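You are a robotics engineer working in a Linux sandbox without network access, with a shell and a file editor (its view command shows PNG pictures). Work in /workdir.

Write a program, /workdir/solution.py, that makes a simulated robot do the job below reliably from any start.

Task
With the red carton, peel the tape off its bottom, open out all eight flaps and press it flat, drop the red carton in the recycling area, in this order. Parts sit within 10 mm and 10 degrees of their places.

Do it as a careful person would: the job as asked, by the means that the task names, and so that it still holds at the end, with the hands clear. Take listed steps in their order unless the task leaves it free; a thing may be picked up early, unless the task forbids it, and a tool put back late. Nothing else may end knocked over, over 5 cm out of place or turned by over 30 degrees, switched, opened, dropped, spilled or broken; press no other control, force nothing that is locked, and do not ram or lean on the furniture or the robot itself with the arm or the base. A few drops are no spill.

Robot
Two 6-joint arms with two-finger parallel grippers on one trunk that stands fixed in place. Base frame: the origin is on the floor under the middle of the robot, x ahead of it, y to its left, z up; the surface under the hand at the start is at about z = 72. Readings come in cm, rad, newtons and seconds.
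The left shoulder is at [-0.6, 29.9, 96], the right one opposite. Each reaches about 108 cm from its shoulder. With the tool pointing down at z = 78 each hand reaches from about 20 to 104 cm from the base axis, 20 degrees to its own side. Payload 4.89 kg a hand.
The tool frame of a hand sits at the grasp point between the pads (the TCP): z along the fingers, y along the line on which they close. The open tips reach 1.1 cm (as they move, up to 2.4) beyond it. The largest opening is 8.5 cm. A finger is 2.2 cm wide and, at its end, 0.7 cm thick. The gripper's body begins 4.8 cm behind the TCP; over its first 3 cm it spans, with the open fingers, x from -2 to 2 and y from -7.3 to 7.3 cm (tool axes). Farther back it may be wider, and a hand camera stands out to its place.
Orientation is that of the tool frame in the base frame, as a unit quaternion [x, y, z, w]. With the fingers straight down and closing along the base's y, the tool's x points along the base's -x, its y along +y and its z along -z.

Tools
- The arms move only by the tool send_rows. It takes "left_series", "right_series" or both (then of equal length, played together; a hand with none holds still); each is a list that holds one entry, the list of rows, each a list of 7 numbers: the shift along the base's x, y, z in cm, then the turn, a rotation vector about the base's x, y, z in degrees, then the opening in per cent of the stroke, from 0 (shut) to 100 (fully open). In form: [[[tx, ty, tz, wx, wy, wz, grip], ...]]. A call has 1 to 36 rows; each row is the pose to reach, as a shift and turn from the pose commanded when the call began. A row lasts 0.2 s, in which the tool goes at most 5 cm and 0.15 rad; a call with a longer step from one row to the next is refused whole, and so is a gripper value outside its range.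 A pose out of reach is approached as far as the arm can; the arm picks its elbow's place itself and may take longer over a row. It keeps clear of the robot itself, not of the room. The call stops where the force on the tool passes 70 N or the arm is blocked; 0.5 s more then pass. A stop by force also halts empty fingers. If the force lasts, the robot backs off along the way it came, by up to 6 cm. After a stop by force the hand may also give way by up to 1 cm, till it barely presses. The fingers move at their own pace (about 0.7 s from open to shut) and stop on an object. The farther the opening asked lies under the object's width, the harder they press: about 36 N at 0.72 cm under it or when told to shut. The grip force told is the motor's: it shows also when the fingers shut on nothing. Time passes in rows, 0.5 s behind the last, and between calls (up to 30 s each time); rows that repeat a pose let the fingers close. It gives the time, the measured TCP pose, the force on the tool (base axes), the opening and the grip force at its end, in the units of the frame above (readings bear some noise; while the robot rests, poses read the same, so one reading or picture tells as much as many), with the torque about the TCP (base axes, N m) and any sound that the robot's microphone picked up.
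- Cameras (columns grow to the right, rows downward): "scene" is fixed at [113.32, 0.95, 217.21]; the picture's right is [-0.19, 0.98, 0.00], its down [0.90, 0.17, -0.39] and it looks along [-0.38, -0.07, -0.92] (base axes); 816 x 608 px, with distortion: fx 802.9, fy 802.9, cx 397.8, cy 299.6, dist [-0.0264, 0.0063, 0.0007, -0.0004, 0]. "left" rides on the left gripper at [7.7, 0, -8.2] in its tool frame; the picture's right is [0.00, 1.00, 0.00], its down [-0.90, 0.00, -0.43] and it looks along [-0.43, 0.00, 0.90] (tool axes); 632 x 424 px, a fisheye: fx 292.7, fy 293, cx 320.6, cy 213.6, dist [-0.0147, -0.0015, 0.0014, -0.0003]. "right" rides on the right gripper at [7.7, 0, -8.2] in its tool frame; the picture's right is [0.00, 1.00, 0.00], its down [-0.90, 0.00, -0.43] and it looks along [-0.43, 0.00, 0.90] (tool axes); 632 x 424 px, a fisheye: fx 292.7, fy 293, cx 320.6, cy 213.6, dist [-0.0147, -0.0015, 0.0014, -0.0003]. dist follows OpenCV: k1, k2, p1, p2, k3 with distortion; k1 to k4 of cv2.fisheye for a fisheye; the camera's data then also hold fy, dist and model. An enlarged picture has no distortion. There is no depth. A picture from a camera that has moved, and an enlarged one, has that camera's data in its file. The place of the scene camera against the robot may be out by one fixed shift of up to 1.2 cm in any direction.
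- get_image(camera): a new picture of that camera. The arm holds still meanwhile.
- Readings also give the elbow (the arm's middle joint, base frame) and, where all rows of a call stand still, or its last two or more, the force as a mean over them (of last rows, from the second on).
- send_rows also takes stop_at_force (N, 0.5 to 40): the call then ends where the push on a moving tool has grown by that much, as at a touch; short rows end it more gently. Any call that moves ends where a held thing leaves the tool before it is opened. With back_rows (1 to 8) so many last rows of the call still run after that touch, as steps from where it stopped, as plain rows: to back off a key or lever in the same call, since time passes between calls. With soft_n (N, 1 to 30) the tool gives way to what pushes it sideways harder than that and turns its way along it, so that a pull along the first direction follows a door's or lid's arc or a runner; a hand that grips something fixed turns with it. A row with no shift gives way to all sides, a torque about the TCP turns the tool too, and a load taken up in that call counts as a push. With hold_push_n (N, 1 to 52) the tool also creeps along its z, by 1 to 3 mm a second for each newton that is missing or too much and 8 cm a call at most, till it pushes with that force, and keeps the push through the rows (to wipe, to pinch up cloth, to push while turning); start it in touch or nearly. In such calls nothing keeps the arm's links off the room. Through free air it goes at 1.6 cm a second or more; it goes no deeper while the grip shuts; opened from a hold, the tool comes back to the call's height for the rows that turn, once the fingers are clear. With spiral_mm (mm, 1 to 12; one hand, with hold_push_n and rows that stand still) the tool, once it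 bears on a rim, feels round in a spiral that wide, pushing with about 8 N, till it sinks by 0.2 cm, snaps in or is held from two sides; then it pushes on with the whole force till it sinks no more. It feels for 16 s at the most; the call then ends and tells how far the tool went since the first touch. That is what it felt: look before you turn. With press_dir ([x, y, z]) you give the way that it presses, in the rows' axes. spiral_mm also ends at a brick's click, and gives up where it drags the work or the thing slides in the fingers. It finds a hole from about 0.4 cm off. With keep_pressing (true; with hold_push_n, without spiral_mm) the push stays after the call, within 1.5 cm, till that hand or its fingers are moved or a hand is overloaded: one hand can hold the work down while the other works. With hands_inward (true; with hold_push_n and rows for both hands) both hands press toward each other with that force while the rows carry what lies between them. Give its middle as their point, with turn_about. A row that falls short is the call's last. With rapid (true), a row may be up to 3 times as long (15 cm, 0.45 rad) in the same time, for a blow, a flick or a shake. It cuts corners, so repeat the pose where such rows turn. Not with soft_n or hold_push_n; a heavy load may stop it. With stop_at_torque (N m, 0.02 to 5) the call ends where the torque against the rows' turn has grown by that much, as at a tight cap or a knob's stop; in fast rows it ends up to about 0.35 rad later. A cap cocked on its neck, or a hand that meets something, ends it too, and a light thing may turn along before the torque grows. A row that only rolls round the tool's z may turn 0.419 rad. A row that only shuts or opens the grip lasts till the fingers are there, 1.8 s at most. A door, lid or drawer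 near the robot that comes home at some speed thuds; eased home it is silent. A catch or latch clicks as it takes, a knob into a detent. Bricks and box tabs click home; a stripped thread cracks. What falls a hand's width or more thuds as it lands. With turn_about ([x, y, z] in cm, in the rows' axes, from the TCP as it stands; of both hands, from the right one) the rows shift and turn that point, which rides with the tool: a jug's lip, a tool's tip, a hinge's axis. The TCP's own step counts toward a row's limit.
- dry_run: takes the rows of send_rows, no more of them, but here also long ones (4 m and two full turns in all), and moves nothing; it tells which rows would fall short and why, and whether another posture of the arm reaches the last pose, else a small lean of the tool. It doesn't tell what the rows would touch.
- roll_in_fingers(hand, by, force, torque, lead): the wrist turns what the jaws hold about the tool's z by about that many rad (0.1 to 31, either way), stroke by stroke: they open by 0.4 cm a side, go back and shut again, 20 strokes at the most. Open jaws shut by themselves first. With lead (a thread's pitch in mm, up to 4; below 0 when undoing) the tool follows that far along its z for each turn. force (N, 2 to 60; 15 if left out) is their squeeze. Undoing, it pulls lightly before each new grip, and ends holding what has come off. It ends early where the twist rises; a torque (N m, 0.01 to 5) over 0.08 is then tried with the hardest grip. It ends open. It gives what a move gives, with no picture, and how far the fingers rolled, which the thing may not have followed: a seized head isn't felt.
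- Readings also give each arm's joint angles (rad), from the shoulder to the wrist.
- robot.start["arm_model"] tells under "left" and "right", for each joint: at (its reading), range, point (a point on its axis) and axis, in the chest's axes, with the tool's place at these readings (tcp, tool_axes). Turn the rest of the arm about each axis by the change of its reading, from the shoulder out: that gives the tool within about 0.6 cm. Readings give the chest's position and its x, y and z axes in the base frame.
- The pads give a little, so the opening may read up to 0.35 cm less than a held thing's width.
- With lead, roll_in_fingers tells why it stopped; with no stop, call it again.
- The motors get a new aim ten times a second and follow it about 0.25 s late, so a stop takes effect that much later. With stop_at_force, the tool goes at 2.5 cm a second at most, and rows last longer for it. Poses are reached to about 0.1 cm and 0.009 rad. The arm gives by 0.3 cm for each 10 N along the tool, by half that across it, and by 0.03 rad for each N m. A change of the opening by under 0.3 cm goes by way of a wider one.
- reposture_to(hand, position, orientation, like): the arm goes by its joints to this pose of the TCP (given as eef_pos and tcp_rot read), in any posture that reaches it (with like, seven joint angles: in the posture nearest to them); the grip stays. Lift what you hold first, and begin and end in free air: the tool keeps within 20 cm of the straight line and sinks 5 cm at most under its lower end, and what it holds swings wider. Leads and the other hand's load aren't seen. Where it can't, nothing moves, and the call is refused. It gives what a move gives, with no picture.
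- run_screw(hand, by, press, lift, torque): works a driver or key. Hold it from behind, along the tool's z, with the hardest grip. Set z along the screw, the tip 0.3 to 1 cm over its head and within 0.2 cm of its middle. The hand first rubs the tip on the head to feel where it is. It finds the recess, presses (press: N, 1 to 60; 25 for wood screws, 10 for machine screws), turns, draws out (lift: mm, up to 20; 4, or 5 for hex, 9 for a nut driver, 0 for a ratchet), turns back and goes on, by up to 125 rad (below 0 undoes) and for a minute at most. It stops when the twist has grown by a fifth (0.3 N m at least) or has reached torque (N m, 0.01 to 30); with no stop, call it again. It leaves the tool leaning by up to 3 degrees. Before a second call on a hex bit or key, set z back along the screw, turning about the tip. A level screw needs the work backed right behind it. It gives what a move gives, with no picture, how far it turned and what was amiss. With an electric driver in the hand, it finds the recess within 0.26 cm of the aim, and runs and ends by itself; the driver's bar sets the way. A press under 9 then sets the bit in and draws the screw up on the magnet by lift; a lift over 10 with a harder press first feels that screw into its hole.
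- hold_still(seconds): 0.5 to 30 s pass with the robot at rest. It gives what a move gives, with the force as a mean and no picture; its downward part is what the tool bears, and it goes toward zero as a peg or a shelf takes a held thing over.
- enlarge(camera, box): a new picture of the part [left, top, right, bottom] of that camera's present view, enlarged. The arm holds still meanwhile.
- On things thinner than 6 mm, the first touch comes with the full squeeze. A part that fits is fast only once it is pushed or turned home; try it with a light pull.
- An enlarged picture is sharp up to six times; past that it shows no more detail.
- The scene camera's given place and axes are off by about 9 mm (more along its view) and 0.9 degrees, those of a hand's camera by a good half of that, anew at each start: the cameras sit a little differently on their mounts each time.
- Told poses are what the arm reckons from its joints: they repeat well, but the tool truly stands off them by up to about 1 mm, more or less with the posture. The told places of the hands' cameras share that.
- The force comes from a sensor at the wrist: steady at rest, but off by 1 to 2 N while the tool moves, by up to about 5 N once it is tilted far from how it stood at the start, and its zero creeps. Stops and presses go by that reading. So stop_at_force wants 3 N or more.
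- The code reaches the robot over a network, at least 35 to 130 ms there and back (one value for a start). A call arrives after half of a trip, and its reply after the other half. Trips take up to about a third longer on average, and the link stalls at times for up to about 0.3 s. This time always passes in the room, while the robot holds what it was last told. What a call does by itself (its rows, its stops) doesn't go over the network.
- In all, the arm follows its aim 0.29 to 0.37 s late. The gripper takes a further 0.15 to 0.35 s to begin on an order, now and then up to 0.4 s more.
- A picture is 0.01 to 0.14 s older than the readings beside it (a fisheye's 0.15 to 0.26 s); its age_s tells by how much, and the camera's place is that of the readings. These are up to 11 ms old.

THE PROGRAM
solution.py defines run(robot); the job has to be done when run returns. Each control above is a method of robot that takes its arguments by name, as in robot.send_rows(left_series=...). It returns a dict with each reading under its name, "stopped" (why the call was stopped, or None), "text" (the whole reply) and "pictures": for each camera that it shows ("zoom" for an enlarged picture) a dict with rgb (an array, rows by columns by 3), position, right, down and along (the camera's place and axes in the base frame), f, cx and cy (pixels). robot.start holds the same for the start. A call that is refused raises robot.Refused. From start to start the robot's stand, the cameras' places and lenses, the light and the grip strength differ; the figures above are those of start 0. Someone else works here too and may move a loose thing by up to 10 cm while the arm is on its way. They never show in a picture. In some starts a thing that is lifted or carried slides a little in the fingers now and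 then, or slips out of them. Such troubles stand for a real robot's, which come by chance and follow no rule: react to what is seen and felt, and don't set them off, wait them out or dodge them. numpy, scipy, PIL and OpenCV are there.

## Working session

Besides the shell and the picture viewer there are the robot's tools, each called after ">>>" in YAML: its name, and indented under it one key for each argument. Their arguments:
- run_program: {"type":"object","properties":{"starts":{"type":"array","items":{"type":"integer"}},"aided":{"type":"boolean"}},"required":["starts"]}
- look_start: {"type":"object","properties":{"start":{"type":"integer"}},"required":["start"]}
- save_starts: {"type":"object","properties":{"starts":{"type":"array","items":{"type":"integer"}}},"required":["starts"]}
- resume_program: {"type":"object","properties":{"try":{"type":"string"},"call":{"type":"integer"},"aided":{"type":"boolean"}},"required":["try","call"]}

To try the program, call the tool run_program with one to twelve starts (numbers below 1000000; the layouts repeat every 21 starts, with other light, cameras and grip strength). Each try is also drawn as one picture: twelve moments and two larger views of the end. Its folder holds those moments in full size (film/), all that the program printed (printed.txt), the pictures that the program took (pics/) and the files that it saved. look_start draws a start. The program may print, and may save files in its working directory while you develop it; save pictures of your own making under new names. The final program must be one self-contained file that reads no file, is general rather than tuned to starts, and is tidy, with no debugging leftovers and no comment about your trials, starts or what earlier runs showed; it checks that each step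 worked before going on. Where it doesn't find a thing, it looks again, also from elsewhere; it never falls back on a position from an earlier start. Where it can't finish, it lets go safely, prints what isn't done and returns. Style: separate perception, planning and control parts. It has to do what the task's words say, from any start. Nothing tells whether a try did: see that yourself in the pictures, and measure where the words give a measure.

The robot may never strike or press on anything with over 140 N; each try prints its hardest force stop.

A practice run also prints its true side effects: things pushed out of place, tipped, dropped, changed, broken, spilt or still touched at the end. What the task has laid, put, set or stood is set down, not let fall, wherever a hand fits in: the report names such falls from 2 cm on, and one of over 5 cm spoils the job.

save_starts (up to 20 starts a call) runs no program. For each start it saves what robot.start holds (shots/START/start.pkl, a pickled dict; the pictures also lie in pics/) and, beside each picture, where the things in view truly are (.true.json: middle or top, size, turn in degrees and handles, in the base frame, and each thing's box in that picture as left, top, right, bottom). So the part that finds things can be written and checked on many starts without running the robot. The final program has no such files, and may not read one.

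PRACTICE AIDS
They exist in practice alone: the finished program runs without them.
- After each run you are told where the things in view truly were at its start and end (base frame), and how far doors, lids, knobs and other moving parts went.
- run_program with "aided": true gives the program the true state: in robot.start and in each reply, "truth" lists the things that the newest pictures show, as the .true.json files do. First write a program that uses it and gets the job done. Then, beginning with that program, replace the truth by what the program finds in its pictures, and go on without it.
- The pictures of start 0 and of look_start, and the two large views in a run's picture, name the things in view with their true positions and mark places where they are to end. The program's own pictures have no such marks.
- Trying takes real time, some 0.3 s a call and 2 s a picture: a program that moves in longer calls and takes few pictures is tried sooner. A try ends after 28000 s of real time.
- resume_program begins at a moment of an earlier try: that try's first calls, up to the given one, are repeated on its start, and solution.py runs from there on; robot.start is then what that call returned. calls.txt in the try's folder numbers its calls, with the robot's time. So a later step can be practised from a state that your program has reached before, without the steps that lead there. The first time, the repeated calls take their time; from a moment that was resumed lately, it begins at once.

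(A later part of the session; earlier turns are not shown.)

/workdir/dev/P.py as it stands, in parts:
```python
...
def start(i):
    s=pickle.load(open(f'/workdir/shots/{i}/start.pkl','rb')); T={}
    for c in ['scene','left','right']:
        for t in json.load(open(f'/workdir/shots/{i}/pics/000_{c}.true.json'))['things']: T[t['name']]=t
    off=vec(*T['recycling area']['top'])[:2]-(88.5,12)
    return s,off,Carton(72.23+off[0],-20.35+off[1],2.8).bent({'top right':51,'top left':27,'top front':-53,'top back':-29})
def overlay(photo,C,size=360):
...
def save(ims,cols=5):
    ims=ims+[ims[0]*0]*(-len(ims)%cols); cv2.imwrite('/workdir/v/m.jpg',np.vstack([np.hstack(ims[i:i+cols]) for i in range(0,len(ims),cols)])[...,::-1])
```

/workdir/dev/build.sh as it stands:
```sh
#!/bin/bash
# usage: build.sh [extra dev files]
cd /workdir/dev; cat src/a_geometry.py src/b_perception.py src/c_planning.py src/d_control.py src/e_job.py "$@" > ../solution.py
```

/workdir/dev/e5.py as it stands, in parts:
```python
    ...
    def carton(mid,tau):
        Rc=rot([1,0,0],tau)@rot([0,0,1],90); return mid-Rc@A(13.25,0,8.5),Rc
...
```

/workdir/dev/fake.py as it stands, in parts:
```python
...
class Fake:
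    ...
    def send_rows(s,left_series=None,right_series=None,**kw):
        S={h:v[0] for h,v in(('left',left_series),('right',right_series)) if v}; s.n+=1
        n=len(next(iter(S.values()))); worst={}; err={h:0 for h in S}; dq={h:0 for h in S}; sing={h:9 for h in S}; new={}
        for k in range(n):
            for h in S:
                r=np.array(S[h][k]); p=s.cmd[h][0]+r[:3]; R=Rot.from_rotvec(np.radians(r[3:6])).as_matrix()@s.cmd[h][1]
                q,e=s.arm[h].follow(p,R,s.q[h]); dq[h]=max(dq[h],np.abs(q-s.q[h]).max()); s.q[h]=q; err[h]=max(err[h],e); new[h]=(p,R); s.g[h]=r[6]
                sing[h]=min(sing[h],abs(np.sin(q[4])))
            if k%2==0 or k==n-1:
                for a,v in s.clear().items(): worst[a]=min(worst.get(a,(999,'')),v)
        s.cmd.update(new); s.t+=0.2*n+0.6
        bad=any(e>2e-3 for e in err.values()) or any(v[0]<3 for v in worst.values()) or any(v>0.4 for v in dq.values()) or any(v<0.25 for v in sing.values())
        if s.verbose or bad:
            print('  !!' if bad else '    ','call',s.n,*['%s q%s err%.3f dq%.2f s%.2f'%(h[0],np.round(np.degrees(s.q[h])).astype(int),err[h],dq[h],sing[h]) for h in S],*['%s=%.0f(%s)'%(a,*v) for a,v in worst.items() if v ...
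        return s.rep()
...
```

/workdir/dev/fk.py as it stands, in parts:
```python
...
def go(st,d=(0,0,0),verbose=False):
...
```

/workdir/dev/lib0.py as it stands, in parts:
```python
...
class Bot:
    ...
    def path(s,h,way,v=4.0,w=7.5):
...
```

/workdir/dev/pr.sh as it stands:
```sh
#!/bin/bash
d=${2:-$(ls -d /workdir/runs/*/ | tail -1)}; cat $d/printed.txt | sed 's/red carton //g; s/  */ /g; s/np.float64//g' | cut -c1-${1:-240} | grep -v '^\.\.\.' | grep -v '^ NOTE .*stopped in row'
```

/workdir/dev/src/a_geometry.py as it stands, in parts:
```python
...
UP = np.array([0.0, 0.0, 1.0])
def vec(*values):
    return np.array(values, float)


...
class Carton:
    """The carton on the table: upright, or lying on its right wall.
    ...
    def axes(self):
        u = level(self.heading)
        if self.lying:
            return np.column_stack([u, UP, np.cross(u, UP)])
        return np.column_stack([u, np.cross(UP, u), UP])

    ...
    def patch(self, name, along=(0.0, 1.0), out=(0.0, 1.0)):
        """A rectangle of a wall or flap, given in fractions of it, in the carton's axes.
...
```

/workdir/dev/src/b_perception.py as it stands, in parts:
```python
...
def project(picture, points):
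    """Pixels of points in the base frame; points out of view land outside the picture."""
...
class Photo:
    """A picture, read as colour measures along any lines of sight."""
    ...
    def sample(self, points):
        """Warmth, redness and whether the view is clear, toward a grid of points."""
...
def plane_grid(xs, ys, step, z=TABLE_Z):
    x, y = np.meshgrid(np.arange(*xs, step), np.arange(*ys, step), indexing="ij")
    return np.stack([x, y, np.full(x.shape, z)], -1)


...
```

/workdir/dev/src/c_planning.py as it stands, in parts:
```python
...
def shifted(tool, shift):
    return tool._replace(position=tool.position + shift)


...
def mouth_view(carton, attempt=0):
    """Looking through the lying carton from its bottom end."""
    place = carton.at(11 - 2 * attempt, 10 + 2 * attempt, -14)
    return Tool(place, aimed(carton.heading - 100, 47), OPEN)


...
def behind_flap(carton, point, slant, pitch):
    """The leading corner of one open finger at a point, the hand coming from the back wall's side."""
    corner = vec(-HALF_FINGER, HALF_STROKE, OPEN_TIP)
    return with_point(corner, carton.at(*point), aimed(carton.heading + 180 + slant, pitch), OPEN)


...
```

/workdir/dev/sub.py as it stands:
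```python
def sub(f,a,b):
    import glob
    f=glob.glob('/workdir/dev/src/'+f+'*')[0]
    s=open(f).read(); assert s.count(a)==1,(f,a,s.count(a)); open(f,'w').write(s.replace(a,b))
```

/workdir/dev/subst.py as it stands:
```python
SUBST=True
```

```bash
cd /workdir/runs/025_start0; tail -4 calls.txt | cut -c1-400; cd ../../dev; ./pr.sh 150 | grep pull_tape | cut -d' ' -f1,2,4- ; python3 fk.py 0 | head -3;  cat > /tmp/a.py <<'E'
import sys; sys.path.insert(0,'/workdir/dev')
import fk; fk.go(0,verbose=True)
E
python3 /tmp/a.py | grep open_fl | cut -c1-200 | head -20
```

```text
83 146.8 s send_rows
84 150.5 s send_rows
85 155.6 s send_rows
86 156.5 s send_rows
48 t88 r[ 54.39 -11.52 82.11] F[-2.9 0.8 0.1] w0.05 g28 
49 t89 r[ 54.06 -11.31 82.11] F[ 6. -9.2 -0.5] w0.05 g27 
50 t90 r[ 53.49 -11.06 82.11] F[ 10.7 -10.1 -0.1] w0.05 g27 
51 t92 r[ 52.76 -10.81 82.13] F[11.7 -9.4 -0.6] w0.05 g27 
52 t93 r[ 51.94 -10.73 82.11] F[13.1 -5.2 -0.6] w0.05 g27 
53 t94 r[ 51.18 -10.68 82.11] F[13.4 -2.8 -1. ] w0.05 g28 
54 t95 r[ 50.43 -10.74 82.12] F[12.3 0.2 -0.7] w0.05 g28 
55 t97 r[ 49.62 -10.9 82.11] F[10. 3.8 -0.5] w0.05 g28 
56 t98 r[ 48.88 -11.24 82.11] F[ 7.3 6.5 -0.6] w0.05 g28 
57 t100 r[ 48.07 -11.95 82.13] F[ 5.4 6.6 -0.9] w0.05 g28 
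58 t101 r[ 47.37 -12.84 82.14] F[ 2.9 5.8 -1.1] w0.05 g28 
59 t103 r[ 46.87 -13.83 82.13] F[ 3. 4.9 -1.3] w0.05 g27 
60 t104 r[ 46.52 -14.92 82.13] F[ 0.8 3.7 -0.8] w0.05 g27 
61 t106 r[ 46.39 -16.01 82.15] F[ 1.5 2.2 -1.2] w0.05 g28 
62 t107 r[ 46.4 -16.97 82.14] F[ 1.5 1.2 -1.2] w0.05 g28 
63 t108 r[ 46.58 -17.89 82.1 ] F[3.4 0.9 1.1] w0.05 g27 
64 t110 r[ 46.89 -18.69 82.16] F[1.8 1.1 0.6] w0.05 g27 
65 t111 r[ 47.33 -19.42 82.12] F[2.1 2. 0. ] w0.05 g28 
66 t112 r[ 47.93 -20.09 82.15] F[1.8 2.2 0.1] w0.05 g27 
67 t114 r[ 48.58 -20.63 82.14] F[ 2. 3.9 -0.2] w0.05 g27 
68 t116 r[ 49.75 -27.94 82.1 ] F[ 5.2 12.7 0.4] w0.05 g27 
69 t119 r[ 50.67 -35.52 82.07] F[ 4.9 12.5 0. ] w0.05 g27 
70 t122 r[ 51.62 -43.11 82.05] F[ 5.4 12.9 -0.2] w0.05 g27 
71 t125 r[ 52.54 -50.67 82.06] F[ 6.6 13.1 -0.7] w0.05 g28 
72 t127 r[ 53.35 -58.73 82.13] F[-0.7 -0.5 -1.5] w0.05 g28 
73 t130 r[ 54.24 -66.31 82.04] F[-0.3 -0.3 -1.2] w0.05 g27 
START 0
open_flaps:1075                            !! call 69 r q[ -8  49 126 227  74 -12] err0.000 dq0.25 s0.79 rtab=3(cam) rself=4(fore/w3)
open_flaps:1076                            !! call 70 r q[-22  42 148 239  63 -22] err0.000 dq0.06 s0.87 rtab=3(cam) rself=4(fore/w3)
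open_flaps:1066/travel:826                 call 60 r q[-28   3 143 167  52 -58] err0.000 dq0.15 s0.78
open_flaps:1071                            call 61 r q[ 29  35 141 217 122  31] err0.000 dq0.26 s0.83 rself=6(fore/w3)
open_flaps:1072                            call 62 r q[ 24  35 140 216 121  31] err0.000 dq0.02 s0.85
open_flaps:1076                            call 63 r q[ 23  13 160 212 114  27] err0.000 dq0.17 s0.70 rself=5(fore/w3)
open_flaps:1077/check_flaps:1057           call 64 r q[-28   3 143 167  52 -58] err0.000 dq0.25 s0.78
open_flaps:1071                            call 65 r q[ 27  33 141 210 117  33] err0.000 dq0.26 s0.83
open_flaps:1072                            call 66 r q[ 22  34 139 210 117  32] err0.000 dq0.02 s0.89
open_flaps:1076                            call 67 r q[ 23  13 160 212 114  27] err0.000 dq0.11 s0.90 rtab=3(cam)
open_flaps:1077/check_flaps:1057           call 68 r q[-28   3 143 167  52 -58] err0.000 dq0.25 s0.78
open_flaps:1075                            !! call 69 r q[ -8  49 126 227  74 -12] err0.000 dq0.25 s0.79 rtab=3(cam) rself=4(fore/w3)
open_flaps:1076                            !! call 70 r q[-22  42 148 239  63 -22] err0.000 dq0.06 s0.87 rtab=3(cam) rself=4(fore/w3)
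open_flaps:1077/check_flaps:1057           call 71 r q[-28   3 143 167  52 -58] err0.000 dq0.33 s0.78 rself=5(fore/w3)
open_flaps:1075                            !! call 72 r q[-12  35 127 156  36 -97] err0.000 dq0.17 s0.59 rtab=3(cam)
open_flaps:1076                            !! call 73 r q[ -30   20  132  125   41 -125] err0.000 dq0.11 s0.59 rtab=3(cam)
open_flaps:1077/check_flaps:1057           call 74 r q[-28   3 143 167  52 -58] err0.000 dq0.17 s0.65
```

View /workdir/runs/025_start0/film.png

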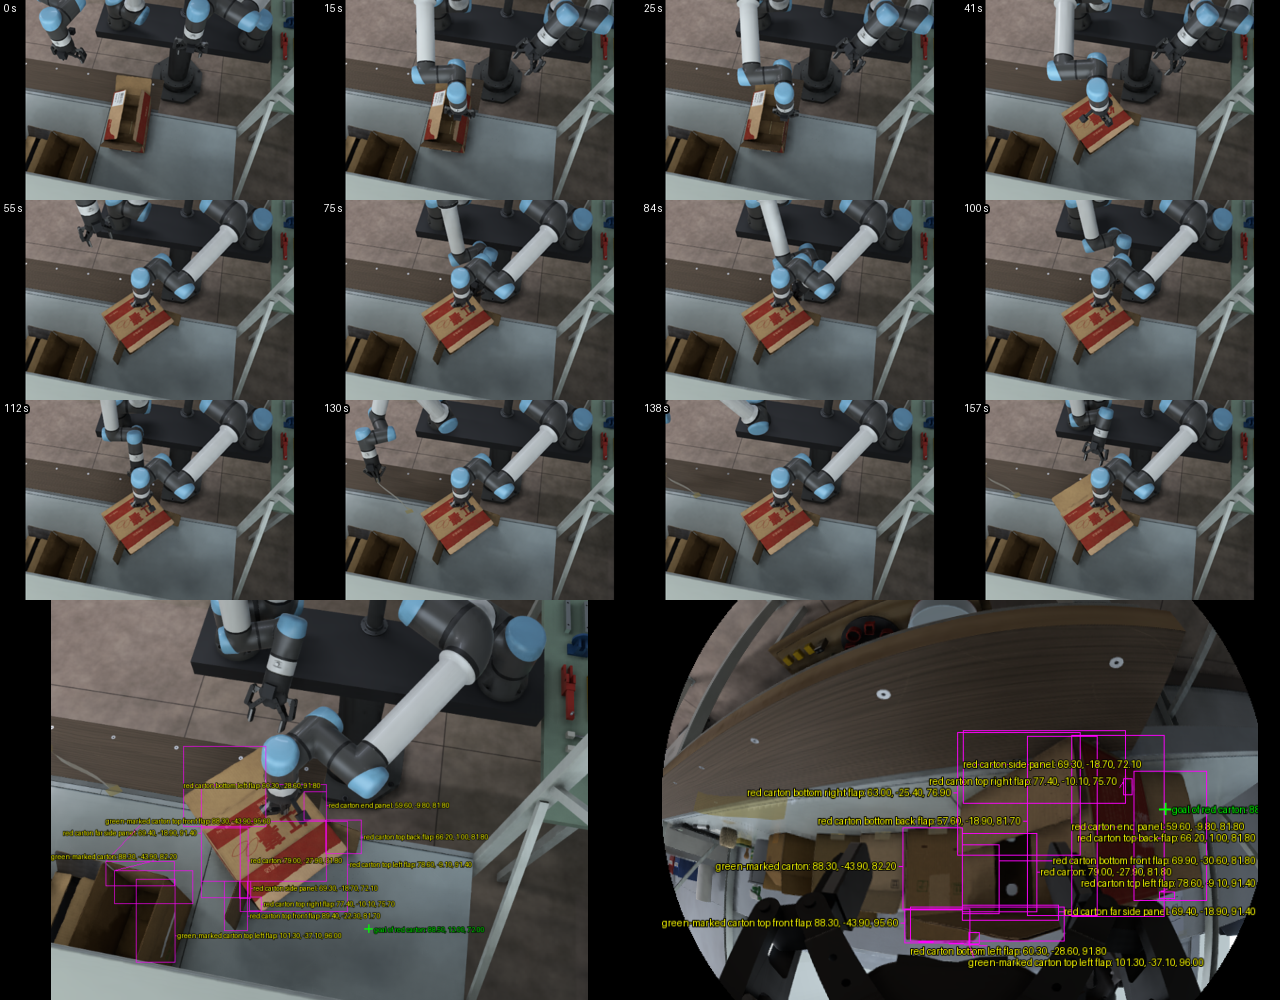

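```bash
cd /workdir/dev; python3 - <<'E'
from sub import sub
sub('c','''    approach = [behind_flap(carton, point, 28, pitch) for point in ((33, 8, -8), (29, v, -1.5))]''',
'''    above = behind_flap(carton, (30, 21, -4), 28, 50)
    approach = [shifted(mouth_view(carton), 10 * UP), above]
    approach += [behind_flap(carton, point, 28, pitch) for point in ((30, 8, -3), (29, v, -1.5))]''')
sub('c','''    clear = shifted(sweep[-1], carton.axes @ (vec(6, -1, -1) if upper else vec(6, 4, -1)))
    return approach, entry, sweep + [clear, behind_flap(carton, (32, 6, -13), 30, 45)]''',
'''    clear = shifted(sweep[-1], carton.axes @ (vec(6, -1, -1) if upper else vec(6, 4, 1)))
    return approach, entry, sweep + [clear] + approach[1::-1]''')
E
python3 /tmp/a.py | grep open_fl | cut -c1-200 | head -10; sed -i 's/any(v\[0\]<3 for v in worst.values())/any(v[0]<2.4 for v in worst.values()) or mel>155/; s/^        n=len(next(iter(S.values()))); worst={}/        mel=0; n=len(next(iter(S.values()))); worst={}/; s/sing\[h\]=min(sing\[h\],abs(np.sin(q\[4\])))/sing[h]=min(sing[h],abs(np.sin(q[4]))); mel=max(mel,np.degrees(q[2]))/; s/print(.  !!. if bad else .    .,.call.,s.n,/print("  !!" if bad else "    ","call",s.n,"el%.0f"%mel,/' fake.py;  python3 fk.py 0 1 2 | cut -c1-200
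```

```text
open_flaps:1068/travel:828                 call 60 r q[-28   3 143 167  52 -58] err0.000 dq0.15 s0.78
open_flaps:1073                            call 61 r q[ 29  35 141 217 122  31] err0.000 dq0.24 s0.78
open_flaps:1074                            call 62 r q[ 24  35 140 216 121  31] err0.000 dq0.02 s0.85
open_flaps:1078                            call 63 r q[-28 -11 135 145  52 -58] err0.000 dq0.21 s0.70 rself=5(fore/w3)
open_flaps:1079/check_flaps:1059           call 64 r q[-28   3 143 167  52 -58] err0.000 dq0.14 s0.78
open_flaps:1073                            call 65 r q[ 27  33 141 210 117  33] err0.000 dq0.24 s0.78
open_flaps:1074                            call 66 r q[ 22  34 139 210 117  32] err0.000 dq0.02 s0.89
open_flaps:1078                            call 67 r q[-28 -11 135 145  52 -58] err0.000 dq0.21 s0.78 rtab=3(cam)
open_flaps:1079/check_flaps:1059           call 68 r q[-28   3 143 167  52 -58] err0.000 dq0.14 s0.78
open_flaps:1077                            !! call 69 r q[ -8  49 126 227  74 -12] err0.000 dq0.25 s0.79 rtab=3(cam) rself=4(fore/w3)
START 0
eel_tape:1027/pinch_tab:1006/square_up:997 !! call 22 el157 r q[ 38  30 123 175 124  54] err0.000 dq0.22 s0.83 rself=5(fore/w3)
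     call 116 reposture [  19.   17.   81.  -41.  -70. -111.] err0.000
     call 126 reposture [24.  4. 92. 96. 90. 24.] err0.000
time 288 calls 134
START 1
peel_tape:1040/pull_tape:1019              !! call 52 el157 r q[-17  13 157 196  74 -30] err0.000 dq0.03 s0.96
peel_tape:1040/pull_tape:1019              !! call 53 el157 r q[-31  11 156 188  68 -44] err0.000 dq0.03 s0.93
peel_tape:1040/pull_tape:1019              !! call 54 el156 r q[-43  11 152 179  64 -56] err0.000 dq0.02 s0.90
     call 116 reposture [   7.    4.   97.  -42.  -62. -122.] err0.000
     call 126 reposture [ 12.  -4. 100.  96.  90.  12.] err0.000
time 290 calls 134
START 2
     call 116 reposture [  17.   23.   73.  -44.  -69. -113.] err0.000
     call 126 reposture [24.  4. 92. 96. 90. 24.] err0.000
time 288 calls 134
```

```bash
cd /workdir/dev; ./build.sh subst.py aid.py; cat > lg.sh <<'E'
#!/bin/bash
# usage: lg.sh N  -> short log of run N
d=$(ls -d /workdir/runs/$(printf %03d $1)_*); ./pr.sh ${2:-170} $d | grep -E '^##|STOP|SHORT|SOUND|Not done|Error|error|Trace' | sed 's/stopped in row//; s/: the force on the tool changed by.*/ force/' | grep -v 'square_up/feel\|aside/feel'
E
chmod +x lg.sh
```

```text
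(no output)
```

>>> run_program:
  starts: [0,1,2]
  aided: true

```text
start 0: the program ran to its end; ended at 337 s after 188 calls; force stops 0; side effects: none; picture: runs/026_start0/film.png
truly, at the start (base frame, cm): red carton middle [59.0, -21.0, 80.8], turned -87.0 degrees; recycling area top [88.5, 12.0, 72.0], turned -90.0 degrees; red carton top right flap middle [72.5, -26.3, 92.4], turned to 51.2 degrees (shut 90.0, open 0.0); red carton top front flap middle [55.2, -21.2, 91.9], turned to -53.3 degrees (shut 90.0, open 0.0); green-marked carton top front flap middle [88.3, -43.9, 95.6], turned to -1.0 degrees (shut 90.0, open 0.0); red carton top left flap middle [71.9, -12.9, 93.7], turned to 27.4 degrees (shut 90.0, open 0.0); red carton side panel middle [72.7, -30.0, 80.8], turned to -0.0 degrees (shut 0.0, open 88.0); foil-lined carton top front flap middle [88.4, -60.5, 90.6], turned to -35.0 degrees (shut 90.0, open 0.0); green-marked carton middle [88.3, -43.9, 82.2], turned -93.0 degrees
truly, at the end (base frame, cm): red carton middle [100.9, 12.2, 72.7], turned -1.0 degrees; recycling area top [88.5, 12.0, 72.0], turned -90.0 degrees; green-marked carton top front flap middle [88.3, -43.9, 95.6], turned to -1.0 degrees (shut 90.0, open 0.0)
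truly, parts that move: red carton top right flap turns from 90 (shut) to 0 (open) degrees: 51.2 at the start, -0.1 to 51.5 on the way, 0.7 at the end; red carton top front flap turns from 90 (shut) to 0 (open) degrees: -53.3 at the start, -55.9 to 0.3 on the way, -0.8 at the end; green-marked carton top front flap turns from 90 (shut) to 0 (open) degrees: -1 at the start, -1 to -1 on the way, -1 at the end; red carton top left flap turns from 90 (shut) to 0 (open) degrees: 27.4 at the start, -89.7 to 27.4 on the way, 0.1 at the end; red carton side panel turns from 0 (shut) to 88 (open) degrees: -0 at the start, -0.9 to 88.5 on the way, 88.5 at the end; foil-lined carton top front flap turns from 90 (shut) to 0 (open) degrees: -35 at the start, -35 to -35 on the way, -35 at the end; red carton top back flap turns from 90 (shut) to 0 (open) degrees: -28.7 at the start, -35 to -0 on the way, -0 at the end; red carton far side panel turns from 0 (shut) to 88 (open) degrees: 0 at the start, -0.9 to 88.5 on the way, 88.5 at the end
............................................................................................................................................................................................................................................................................................................................................................................................................................................................................................................................................................................................................................................................................................................................................................................................................................................................................................................................................................................................................................................................................................................................................................................................................................................................................................................................................................................................................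.......................................................................................................................................................................................................................................................................................................................................................................................................................................................................................................................................................................................................................................................................................................................................................................................................................................................................................................................................................................................................................................................................................................................................................................................

start 1: the program ran to its end; ended at 346 s after 190 calls; force stops 0; side effects: none; picture: runs/026_start1/film.png
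truly, at the start (base frame, cm): red carton middle [54.0, -11.0, 80.8], turned -87.0 degrees; recycling area top [83.5, 22.0, 72.0], turned -90.0 degrees; red carton top front flap middle [50.2, -11.2, 91.9], turned to -53.3 degrees (shut 90.0, open 0.0); red carton top right flap middle [67.5, -16.3, 92.4], turned to 51.2 degrees (shut 90.0, open 0.0); red carton top left flap middle [66.9, -2.9, 93.7], turned to 27.4 degrees (shut 90.0, open 0.0); red carton side panel middle [67.7, -20.0, 80.8], turned to -0.0 degrees (shut 0.0, open 88.0); green-marked carton top front flap middle [83.2, -33.9, 95.6], turned to -1.0 degrees (shut 90.0, open 0.0); red carton top back flap middle [82.8, -9.7, 93.3], turned to -28.7 degrees (shut 90.0, open 0.0); red carton far side panel middle [66.8, -0.7, 80.8], turned to 0.0 degrees (shut 0.0, open 88.0)
truly, at the end (base frame, cm): red carton middle [96.5, 21.7, 72.7], turned 0.0 degrees; recycling area top [83.5, 22.0, 72.0], turned -90.0 degrees; green-marked carton top front flap middle [83.2, -33.9, 95.6], turned to -1.0 degrees (shut 90.0, open 0.0)
truly, parts that move: red carton top front flap turns from 90 (shut) to 0 (open) degrees: -53.3 at the start, -56.8 to 0.3 on the way, -1.5 at the end; red carton top right flap turns from 90 (shut) to 0 (open) degrees: 51.2 at the start, -0.1 to 52.2 on the way, 1.3 at the end; red carton top left flap turns from 90 (shut) to 0 (open) degrees: 27.4 at the start, -90.7 to 27.4 on the way, 0.1 at the end; red carton side panel turns from 0 (shut) to 88 (open) degrees: -0 at the start, -1.2 to 88.5 on the way, 88.5 at the end; green-marked carton top front flap turns from 90 (shut) to 0 (open) degrees: -1 at the start, -1 to -1 on the way, -1 at the end; red carton top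 back flap turns from 90 (shut) to 0 (open) degrees: -28.7 at the start, -30.2 to -0 on the way, -0 at the end; red carton far side panel turns from 0 (shut) to 88 (open) degrees: 0 at the start, -1.2 to 88.5 on the way, 88.5 at the end; red carton end panel turns from 0 (shut) to 88 (open) degrees: 0 at the start, -88.5 to 1.2 on the way, -88.5 at the end
.........................................................................................................................................................................................................................................................................................................................................................................................................................................................................................................................................................................................................................................................................................................................................................................................................................................................................................................................................................................................................................................................................................................................................................................................................................................................................................................................................................................................................................................................................................................................................................................................................................................................................................................................................................................................................................................................................................................................................................................................................................................................................................................................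..........................................................................................................................................................................................................................................................................................................................................................................................................................................................................

start 2: the program ran to its end; ended at 349 s after 188 calls; force stops 0; side effects: none; picture: runs/026_start2/film.png
truly, at the start (base frame, cm): red carton middle [64.0, -21.0, 80.8], turned -87.0 degrees; recycling area top [93.5, 12.0, 72.0], turned -90.0 degrees; red carton top front flap middle [60.2, -21.2, 91.9], turned to -53.3 degrees (shut 90.0, open 0.0); red carton top right flap middle [77.5, -26.3, 92.4], turned to 51.2 degrees (shut 90.0, open 0.0); red carton top left flap middle [76.9, -12.9, 93.7], turned to 27.4 degrees (shut 90.0, open 0.0); green-marked carton top front flap middle [93.3, -43.9, 95.6], turned to -1.0 degrees (shut 90.0, open 0.0)
truly, at the end (base frame, cm): red carton middle [105.8, 13.2, 72.7], turned 0.0 degrees; recycling area top [93.5, 12.0, 72.0], turned -90.0 degrees; green-marked carton top front flap middle [93.3, -43.9, 95.6], turned to -1.0 degrees (shut 90.0, open 0.0)
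truly, parts that move: red carton top front flap turns from 90 (shut) to 0 (open) degrees: -53.3 at the start, -56.7 to 0.3 on the way, -1.5 at the end; red carton top right flap turns from 90 (shut) to 0 (open) degrees: 51.2 at the start, -0.1 to 52.9 on the way, 1.4 at the end; red carton top left flap turns from 90 (shut) to 0 (open) degrees: 27.4 at the start, -89.8 to 27.4 on the way, 0.1 at the end; green-marked carton top front flap turns from 90 (shut) to 0 (open) degrees: -1 at the start, -1 to -1 on the way, -1 at the end; red carton far side panel turns from 0 (shut) to 88 (open) degrees: 0 at the start, -0.8 to 88.5 on the way, 88.5 at the end; red carton top back flap turns from 90 (shut) to 0 (open) degrees: -28.7 at the start, -30.5 to -0 on the way, -0 at the end; red carton end panel turns from 0 (shut) to 88 (open) degrees: 0 at the start, -88.5 to 0.8 on the way, -88.5 at the end; red carton side panel turns from 0 (shut) to 88 (open) degrees: -0 at the start, -0.8 to 88.5 on the way, 88.5 at the end
....................................................................................................................................................................................................................................................................................................................................................................................................................................................................................................................................................................................................................................................................................................................................................................................................................................................................................................................................................................................................................................................................................................................................................................................................................................................................................................................................................................................................................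...............................................................................................................................................................................................................................................................................................................................................................................................................................................................................................................................................................................................................................................................................................................................................................................................................................................................................................................................................................................................................................................................................................................................................................................
```

```bash
cd /workdir/dev; cat > lg.sh <<'E'
#!/bin/bash
# usage: lg.sh RUN_startS  -> short log
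d=/workdir/runs/$1; ./pr.sh ${2:-170} $d | grep -E '^##|STOP|SHORT|SOUND|Not done|Error|error|Trace' | sed 's/stopped in row//; s/: the force on the tool changed by.*/ force/' | grep -v 'square_up/feel\|aside/feel'
E
./lg.sh 026_start0 | tail -n +13
```

```text
## SUBSTITUTED
## after square_up model (70.46,-19.07,136.9)L sh0 true (70.30,-19.10,137.0)L sh-0 tilt0 z72.0 Tf-56 Tr50 Tb-34 Tl-11 Br90 Bb90 Bl90 tape [56.0, -14.8, 81.8] 24.1
## after peel_tape model (70.46,-19.07,136.9)L sh0 true (70.39,-19.38,137.0)L sh-1 tilt0 z72.0 Tr49 Tb-33 Tl9 Bf90 Br83 Bb90 Bl83 tape [66.6, -50.8, 81.7] 6.1
## after put_tape_aside model (70.46,-19.07,136.9)L sh0 true (70.40,-19.40,137.0)L sh-0 tilt0 z72.0 Tr48 Tb-33 Tl10 Bf90 Br83 Bb90 Bl84 tape [58.1, -78.9, 74.4] 0.5
## see07 open_flaps/check_flaps 0.2s fit0.03 est None 
## true (70.36,-19.36,137.0)L sh-0 tilt0 z72.0 Tf-55 Tr48 Tb-32 Tl14 Bf90 Br84 Bb94 Bl-5 
## SUBSTITUTED
## see08 open_flaps/check_flaps 0.2s fit0.00 est None 
## true (70.36,-19.36,137.0)L sh-0 tilt0 z72.0 Tf-55 Tr47 Tb-32 Tl16 Bf90 Br11 Bb99 Bl-5 
## SUBSTITUTED
## see09 open_flaps/check_flaps 0.3s fit0.00 est None 
## true (70.37,-19.37,137.0)L sh-1 tilt0 z72.0 Tf-55 Tr47 Tb-32 Tl17 Bf-5 Br7 Bb98 Bl-5 
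## SUBSTITUTED
## see10 open_flaps/check_flaps 0.2s fit0.00 est None 
## true (70.31,-19.40,136.6)L sh-1 tilt0 z72.0 Tf-55 Tr46 Tb-32 Tl18 Bf-4 Br4 Bb-5 Bl-6 
## SUBSTITUTED
## see11 fold_flat/locate 0.2s fit0.94 est (64.21,-14.33,136.9)L sh88 Tf-52
## after fold_flat model (64.21,-14.33,136.9)L sh88 true None tilt0 z0.0 tape None None
## after press_flat model (64.21,-14.33,136.9)L sh88 true (64.14,-13.33,135.4)L sh88 tilt0 z71.9 Tf-0 Tr0 Tb-0 Tl0 Bf-0 Br0 Bb-0 Bl0 tape None None
## see12 put_away/bring/locate 0.2s fit0.94 est (64.09,-14.33,136.4)L sh88 
## see13 put_away/bring/slide/still_there 0.2s fit0.95 est (63.91,-14.33,135.9)L sh88 
## true (64.14,-13.33,135.4)L sh88 tilt0 z71.9 Tf-0 Tr0 Tl0 Bf-0 Br0 Bl0 err -0.22 -1.00 0.5
## after slide model (68.60,-16.78,132.0)L sh88 true (68.53,-15.57,131.3)L sh88 tilt0 z71.9 Tf-1 Tr1 Tl0 Bf-0 Br0 Bl-0 tape None None
## see14 put_away/bring/locate 0.2s fit0.95 est (68.60,-16.78,132.0)L sh88 
## after carry model (77.12,11.62,180.0)L sh88 true (76.10,12.41,179.4)L sh88 tilt0 z72.0 Tb-0 Tl0 Bl-0 tape None None
## see15 put_away/bring/locate 0.2s fit0.94 est (77.12,11.62,180.0)L sh88 
## see16 put_away/bring/slide/still_there 0.2s fit0.94 est (77.25,11.92,180.4)L sh88 
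## true (76.10,12.39,179.4)L sh88 tilt0 z71.9 Tf-1 Tr1 Tl0 Bf-0 Br0 Bl-0 err 1.14 -0.47 0.9
## after slide model (88.88,11.62,180.0)L sh88 true (87.80,12.29,179.4)L sh88 tilt0 z71.9 Tf-1 Tr1 Tl0 Bf-0 Br0 Bl-1 tape None None
## see17 put_away/bring/locate 0.2s fit0.94 est (89.17,11.74,180.0)L sh88 
```

View /workdir/runs/026_start0/film.png

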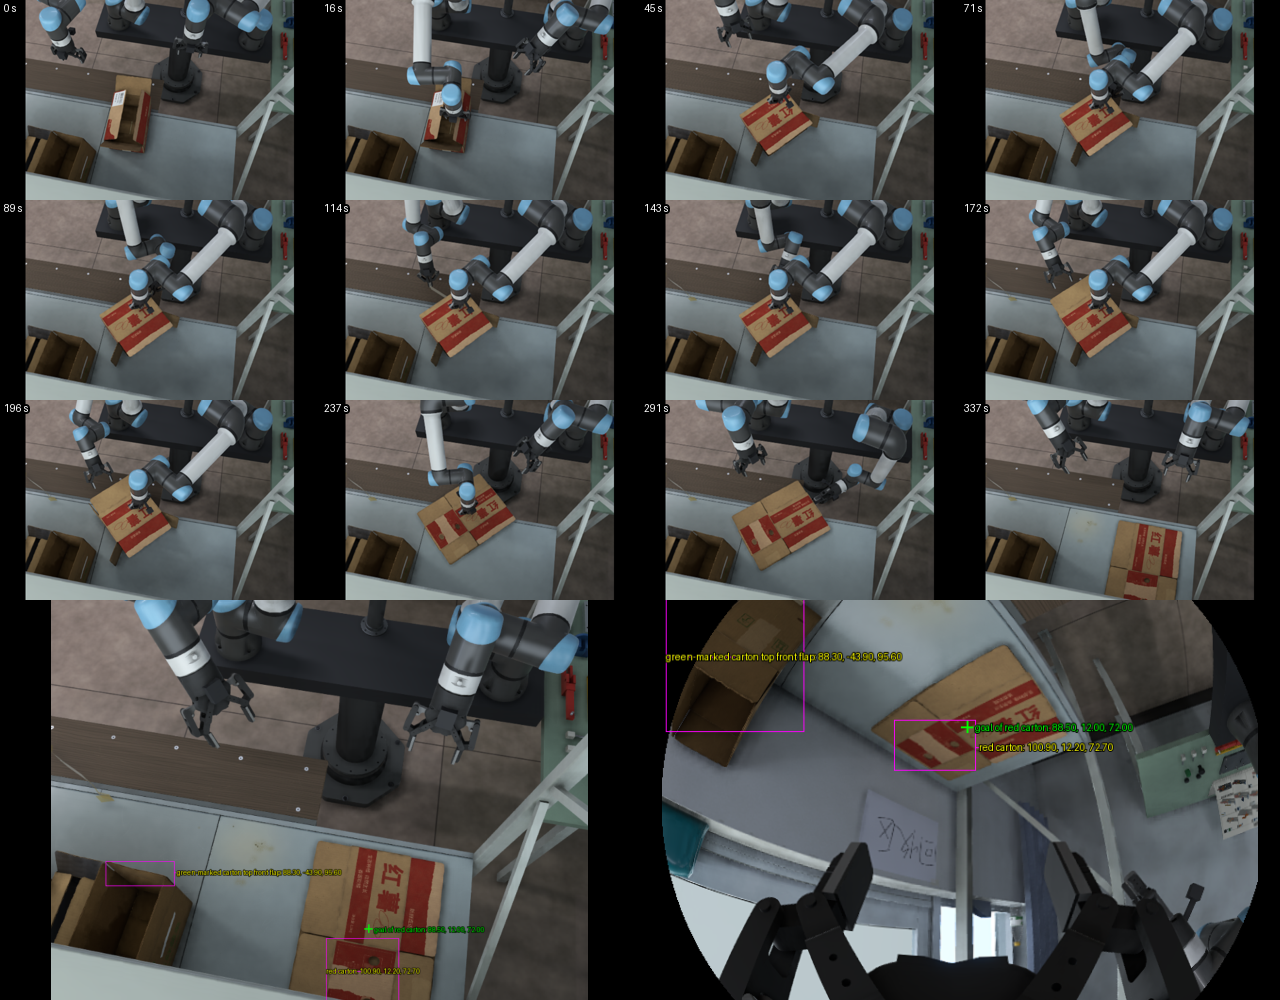

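```bash
cd /workdir/dev; cat >> P.py <<'E'
def load(f):
    d=pickle.load(open(f,'rb'))
    d['ph']=[Photo({**p,'rgb':cv2.imdecode(p['rgb'],1)},r) for c,p,r in d['photos']]; d['cams']=[c for c,_,_ in d['photos']]
    for k in('prior','est','true'):
        d[k]=Carton(**d[k]) if d.get(k) else None
    d['shapes']=[Carton(**x) for x in d.get('shapes',[])]
    return d
def raw(ph,g=1.6): return np.clip(ph.picture['rgb']*g,0,255).astype(np.uint8)
E
python3 - <<'E'
from P import *
ims=[]
for n in (7,8,9,10):
    d=load('/workdir/runs/026_start0/see%02d.pkl'%n); print(d['ph'][0].grey); ims.append(raw(d['ph'][0],2.0)[::-1,::-1])
save(ims,2)
E
```

```text
[-0.03 -0.05]
[0.07 0.01]
[0.56 0.2 ]
[0.28 0.08]
```

View /workdir/v/m.jpg

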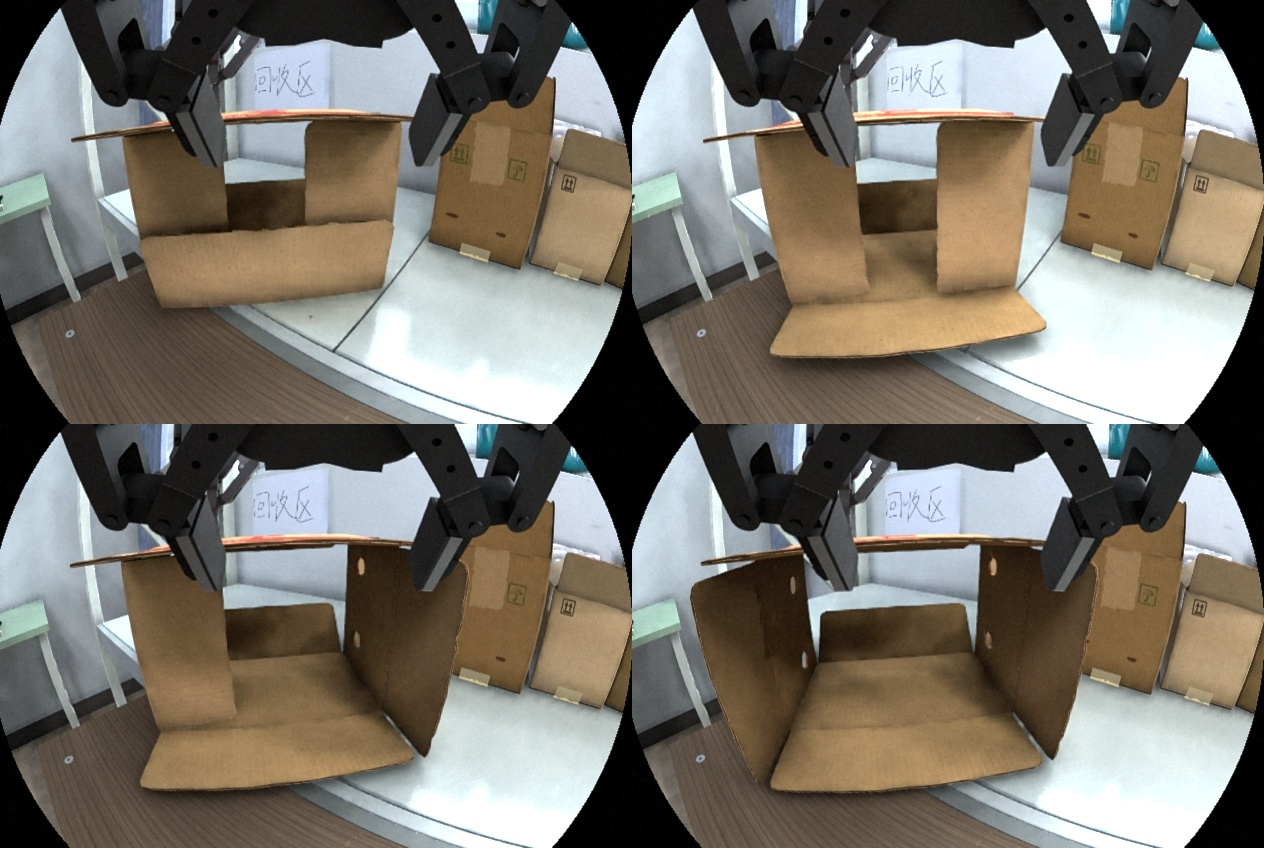

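```bash
cd /workdir/dev; python3 - <<'E'
from P import *
ims=[]
for st in (0,1,2):
    G={'left':[],'right':[]}
    for f in sorted(glob.glob('/workdir/runs/026_start%d/see*.pkl'%st)):
        d=load(f)
        for c,p in zip(d['cams'],d['ph']):
            if c in G: G[c].append('%.2f'%p.grey[0])
        if 'hold_down' in d['tag']:
            ims+=[overlay(p,d['true'],210) for p in d['ph'][:2]]
    print(G)
save(ims,6)
E
for s in 1 2; do ./lg.sh 026_start$s | grep -E 'err|see|table|STOP|SOUND' | sed 's/true.*err/err/' | cut -c1-110 | paste -sd' ' | sed 's/## see/\nsee/g'; done
```

```text
{'left': ['-0.14', '-0.14', '-0.14', '-0.14', '-0.14', '0.52', '-0.14', '-0.14', '-0.14', '-0.14', '-0.13', '-0.08', '-0.13'], 'right': ['-0.14', '-0.14', '-0.08', '-0.08', '-0.03', '0.07', '0.56', '0.28', '-0.14', '-0.14', '-0.12', '-0.14', '-0.13', '-0.13', '-0.12']}
{'left': ['-0.12', '-0.12', '-0.12', '-0.12', '-0.12', '0.50', '-0.13', '-0.13', '-0.13', '-0.13', '-0.13', '-0.07', '-0.11'], 'right': ['-0.04', '-0.05', '0.01', '0.02', '0.03', '0.03', '0.35', '0.06', '-0.06', '-0.06', '-0.06', '-0.06', '-0.07', '-0.07', '-0.06']}
{'left': ['-0.16', '-0.15', '-0.15', '-0.16', '-0.16', '0.48', '-0.17', '-0.17', '-0.17', '-0.17', '-0.14', '-0.10', '-0.14'], 'right': ['-0.15', '-0.15', '-0.07', '-0.09', '-0.06', '-0.03', '0.51', '0.40', '-0.16', '-0.16', '-0.13', '-0.16', '-0.13', '-0.13', '-0.14']}
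## table [55.62 50.62 72. ] [55.5 48. 72. ] 
see02 lay_down/locate 1.6s fit0.40 est (67.04,-9.64,1.5)U sh0 Tf-52 Tr50 Tb-12 Tl33 ## err -0.18 0.73 -1.3 
see03 lay_down/tip_over/still_there 0.1s fit0.85 est (67.34,-9.64,1.5)U sh0  ## err 0.12 0.73 -1.3 
see04 lay_down/tip_over/still_there 0.1s fit0.93 est (67.34,-9.24,2.4)U sh0  ## err 0.12 1.13 -0.4 
see05 lay_down/locate 0.3s fit0.86 est (63.72,-8.12,135.4)L sh0 Tf-56 Tr-33 Tb-30 Tl-8 ## err -0.34 0.03 -1.6 
see06 lay_down/hold_down/still_there 0.2s fit0.61 est None  
see07 open_flaps/check_flaps 0.2s fit0.00 est None  
see08 open_flaps/check_flaps 0.2s fit0.00 est None  
see09 open_flaps/check_flaps 0.3s fit0.00 est None  
see10 open_flaps/check_flaps 0.2s fit0.00 est None  
see11 fold_flat/locate 0.2s fit0.96 est (57.93,-2.69,133.3)L sh88 Tf-26 
see12 put_away/bring/locate 0.2s fit0.96 est (57.93,-2.69,133.9)L sh88  
see13 put_away/bring/slide/still_there 0.2s fit0.97 est (57.93,-2.69,133.9)L sh88  ## err -0.20 -0.25 -0.7 
see14 put_away/bring/locate 0.2s fit0.95 est (63.10,-6.11,132.0)L sh88  
see15 put_away/bring/locate 0.2s fit0.96 est (71.87,22.48,180.9)L sh88  
see16 put_away/bring/slide/still_there 0.2s fit0.97 est (71.99,22.48,180.9)L sh88  ## err 0.19 0.17 0.3 
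see17 put_away/bring/locate 0.2s fit0.95 est (83.62,22.00,180.0)L sh88 
## table [64.88 39.62 72. ] [65.5 38. 72. ] 
see02 lay_down/locate 1.5s fit0.40 est (76.76,-19.61,2.5)U sh0 Tf-51 Tr50 Tb-22 Tl33 ## err -0.46 0.75 -0.3 
see03 lay_down/tip_over/still_there 0.2s fit0.90 est (76.64,-19.61,0.6)U sh0  ## err -0.58 0.75 -2.2 
see04 lay_down/tip_over/still_there 0.1s fit0.92 est (76.76,-19.09,1.6)U sh0  ## err -0.46 1.27 -1.2 
see05 lay_down/locate 0.3s fit0.87 est (72.67,-15.79,136.6)L sh0 Tf-56 Tr52 Tb-33 Tl-15 ## err -0.48 0.46 -0.4 
see06 lay_down/hold_down/still_there 0.2s fit0.64 est None  
see07 open_flaps/check_flaps 0.2s fit0.93 est (73.60,-15.51,139.0)L sh0 Bf87 Br90 Bb116 Bl-3 ## err 0.45 1.04 2.8 
see08 open_flaps/check_flaps 0.2s fit0.00 est None  
see09 open_flaps/check_flaps 0.3s fit0.00 est None  
see10 open_flaps/check_flaps 0.2s fit0.00 est None  
see11 fold_flat/locate 0.2s fit0.97 est (68.27,-11.51,137.7)L sh88 Tf-34 
see12 put_away/bring/locate 0.2s fit0.97 est (68.27,-11.51,137.7)L sh88  
see13 put_away/bring/slide/still_there 0.2s fit0.98 est (68.15,-11.63,137.3)L sh88  ## err -0.21 0.20 -0.5 
see14 put_away/bring/locate 0.2s fit0.97 est (72.48,-14.66,131.6)L sh88  
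see15 put_away/bring/locate 0.2s fit0.94 est (81.42,13.74,180.0)L sh88  
see16 put_away/bring/slide/still_there 0.2s fit0.95 est (81.55,13.74,180.5)L sh88  ## err 0.14 0.34 0.5 
see17 put_away/bring/locate 0.2s fit0.93 est (92.88,13.62,180.5)L sh88 
```

View /workdir/v/m.jpg

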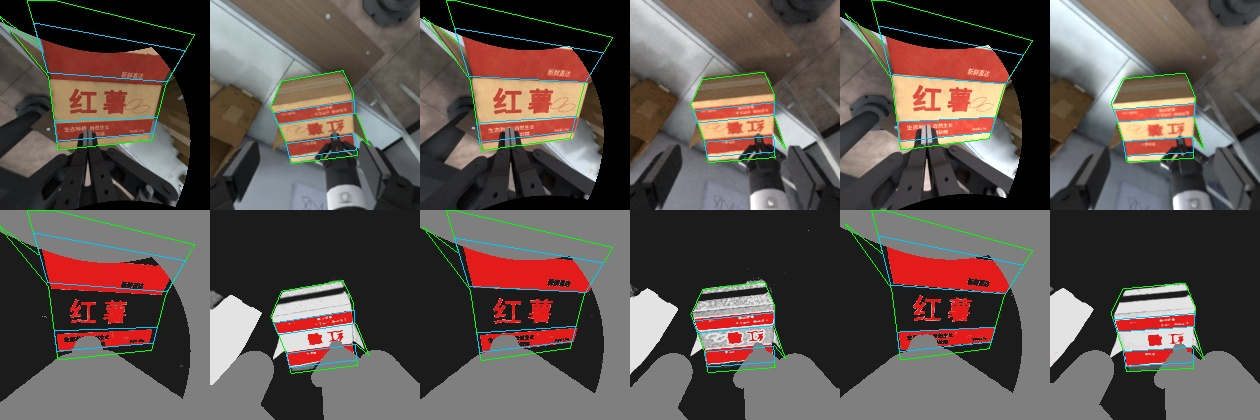

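```bash
cd /workdir/dev; python3 - <<'E'
from P import *
ims=[]
for st in (0,1,2):
    d=load('/workdir/runs/026_start%d/see01.pkl'%st); p=d['ph'][0]
    g=plane_grid((30,120),(-30,70),0.25); w,r,s=p.sample(g)
    rgb=cv2.remap(p.image,project(p.picture,g),None,cv2.INTER_LINEAR).clip(0,255)
    c=vec(*d['T']['recycling area']['top'])-vec(28,-26,0)
    a=(rgb*1.3).clip(0,255).astype(np.uint8); b=np.dstack([(np.clip(w/0.8+0.1,0,1)*255*s).astype(np.uint8)]*3)
    for I in(a,b):
        cv2.circle(I,(int((c[1]+30)*4),int((c[0]-30)*4)),3,(255,0,0),-1); cv2.circle(I,(int((c[1]-45+30)*4),int((c[0]-30.5)*4)),3,(255,0,0),-1)
    ims.append(np.vstack([a[::-1,::-1],b[::-1,::-1]]))
save(ims,3)
R=[]
for i in range(40):
    s,off,C=start(i)
    for cam in('left','right'):
        p=Photo(s['pictures'][cam],s); o=vec(*off,0)
        def med(P):
            w,r,seen=p.sample(P[None] if P.ndim==2 else P); return np.percentile(w[seen],[10,50,90]) if seen.sum()>20 else np.full(3,np.nan)
        def pat(*a):
            q=C.patch(*a)@C.axes.T+C.origin; t=np.linspace(0,1,12); return q[0]+t[:,None,None]*(q[1]-q[0])+t[None,:,None]*(q[3]-q[0])
        R.append(np.r_[p.grey[0],med(pat('top front',(0.2,0.8),(0.3,0.7))),med(plane_grid((43,57),(-70,-38),1)+o),med(plane_grid((42,55),(0,30),1)+o)])
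R=np.array(R); print(np.nanpercentile(R,[0,10,50,90,100],axis=0)); print(R[~np.isnan(R[:,2]+R[:,5])][:,[0,2,5,8]].T)
E
```

```text
[[-0.28  0.51  0.54  0.58  0.32  0.33  0.34  0.09  0.2   0.21]
 [-0.2   0.58  0.59  0.62  0.36  0.37  0.39  0.12  0.25  0.28]
 [-0.1   0.62  0.63  0.64  0.39  0.4   0.42  0.2   0.28  0.31]
 [-0.02  0.65  0.66  0.68  0.41  0.43  0.56  0.28  0.31  0.41]
 [ 0.24  0.72  0.75  0.78  0.43  0.71  0.77  0.29  0.58  0.72]]
[[-0.14 -0.13 -0.12 -0.04 -0.16 -0.15 -0.1  -0.12 -0.04 -0.02 -0.14 -0.11 -0.15 -0.14 -0.2  -0.22 -0.18 -0.24 -0.    0.01 -0.17 -0.03 -0.19 -0.21 -0.17  0.01 -0.05 -0.01 -0.22 -0.28 -0.07 -0.04
  -0.08 -0.06 -0.14 -0.13 -0.08 -0.04 -0.11 -0.05 -0.07 -0.04 -0.09 -0.1  -0.14 -0.12 -0.13 -0.09 -0.18 -0.12 -0.04 -0.07 -0.2  -0.21 -0.11 -0.28 -0.06 -0.03 -0.11 -0.21  0.    0.02 -0.1  -0.2
  -0.09 -0.07 -0.06 -0.11 -0.1  -0.15 -0.12 -0.04 -0.05  0.24 -0.02 -0.05 -0.1  -0.08 -0.2  -0.15]
 [ 0.65  0.65  0.62  0.62  0.66  0.65  0.66  0.65  0.63  0.62  0.61  0.64  0.63  0.67  0.67  0.64  0.63  0.66  0.58  0.61  0.65  0.57  0.64  0.62  0.65  0.61  0.61  0.61  0.61  0.63  0.63  0.65
   0.61  0.6   0.59  0.62  0.61  0.62  0.64  0.61  0.59  0.61  0.64  0.64  0.66  0.6   0.69  0.69  0.64  0.67  0.58  0.61  0.65  0.65  0.63  0.65  0.64  0.63  0.63  0.62  0.66  0.68  0.75  0.7
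   0.61  0.62  0.63  0.66  0.66  0.63  0.62  0.64  0.63  0.65  0.54  0.59  0.64  0.65  0.59  0.58]
 [ 0.37  0.39  0.4   0.4   0.44  0.44  0.39  0.4   0.42  0.41  0.38  0.4   0.39  0.42  0.42  0.39  0.37  0.41  0.45  0.44  0.39  0.33  0.43  0.41  0.4   0.37  0.39  0.39  0.42  0.42  0.39  0.43
   0.41  0.4   0.4   0.42  0.37  0.4   0.39  0.38  0.38  0.4   0.4   0.39  0.41  0.34  0.38  0.38  0.42  0.45  0.37  0.37  0.4   0.42  0.39  0.41  0.62  0.42  0.4   0.42  0.37  0.38  0.71  0.37
   0.41  0.42  0.39  0.42  0.4   0.39  0.42  0.43  0.41  0.44  0.4   0.42  0.37  0.39  0.39  0.42]
 [ 0.28  0.28  0.25  0.25  0.28  0.26  0.27  0.28  0.25  0.24  0.29  0.29  0.29  0.3   0.29  0.27  0.28  0.29  0.26  0.29  0.29  0.56  0.32  0.28  0.29  0.26  0.29  0.29  0.32  0.29  0.31  0.32
   0.25  0.23  0.27  0.28  0.27  0.29  0.29  0.26  0.25  0.27  0.27  0.27  0.3   0.58  0.31  0.28  0.31  0.31  0.2   0.21  0.3   0.28  0.3   0.29  0.25  0.25  0.31  0.29  0.27  0.28  0.3   0.48
   0.27  0.29  0.27  0.26  0.3   0.27  0.3   0.3   0.27  0.32  0.27  0.27  0.24  0.24  0.3   0.31]]
```

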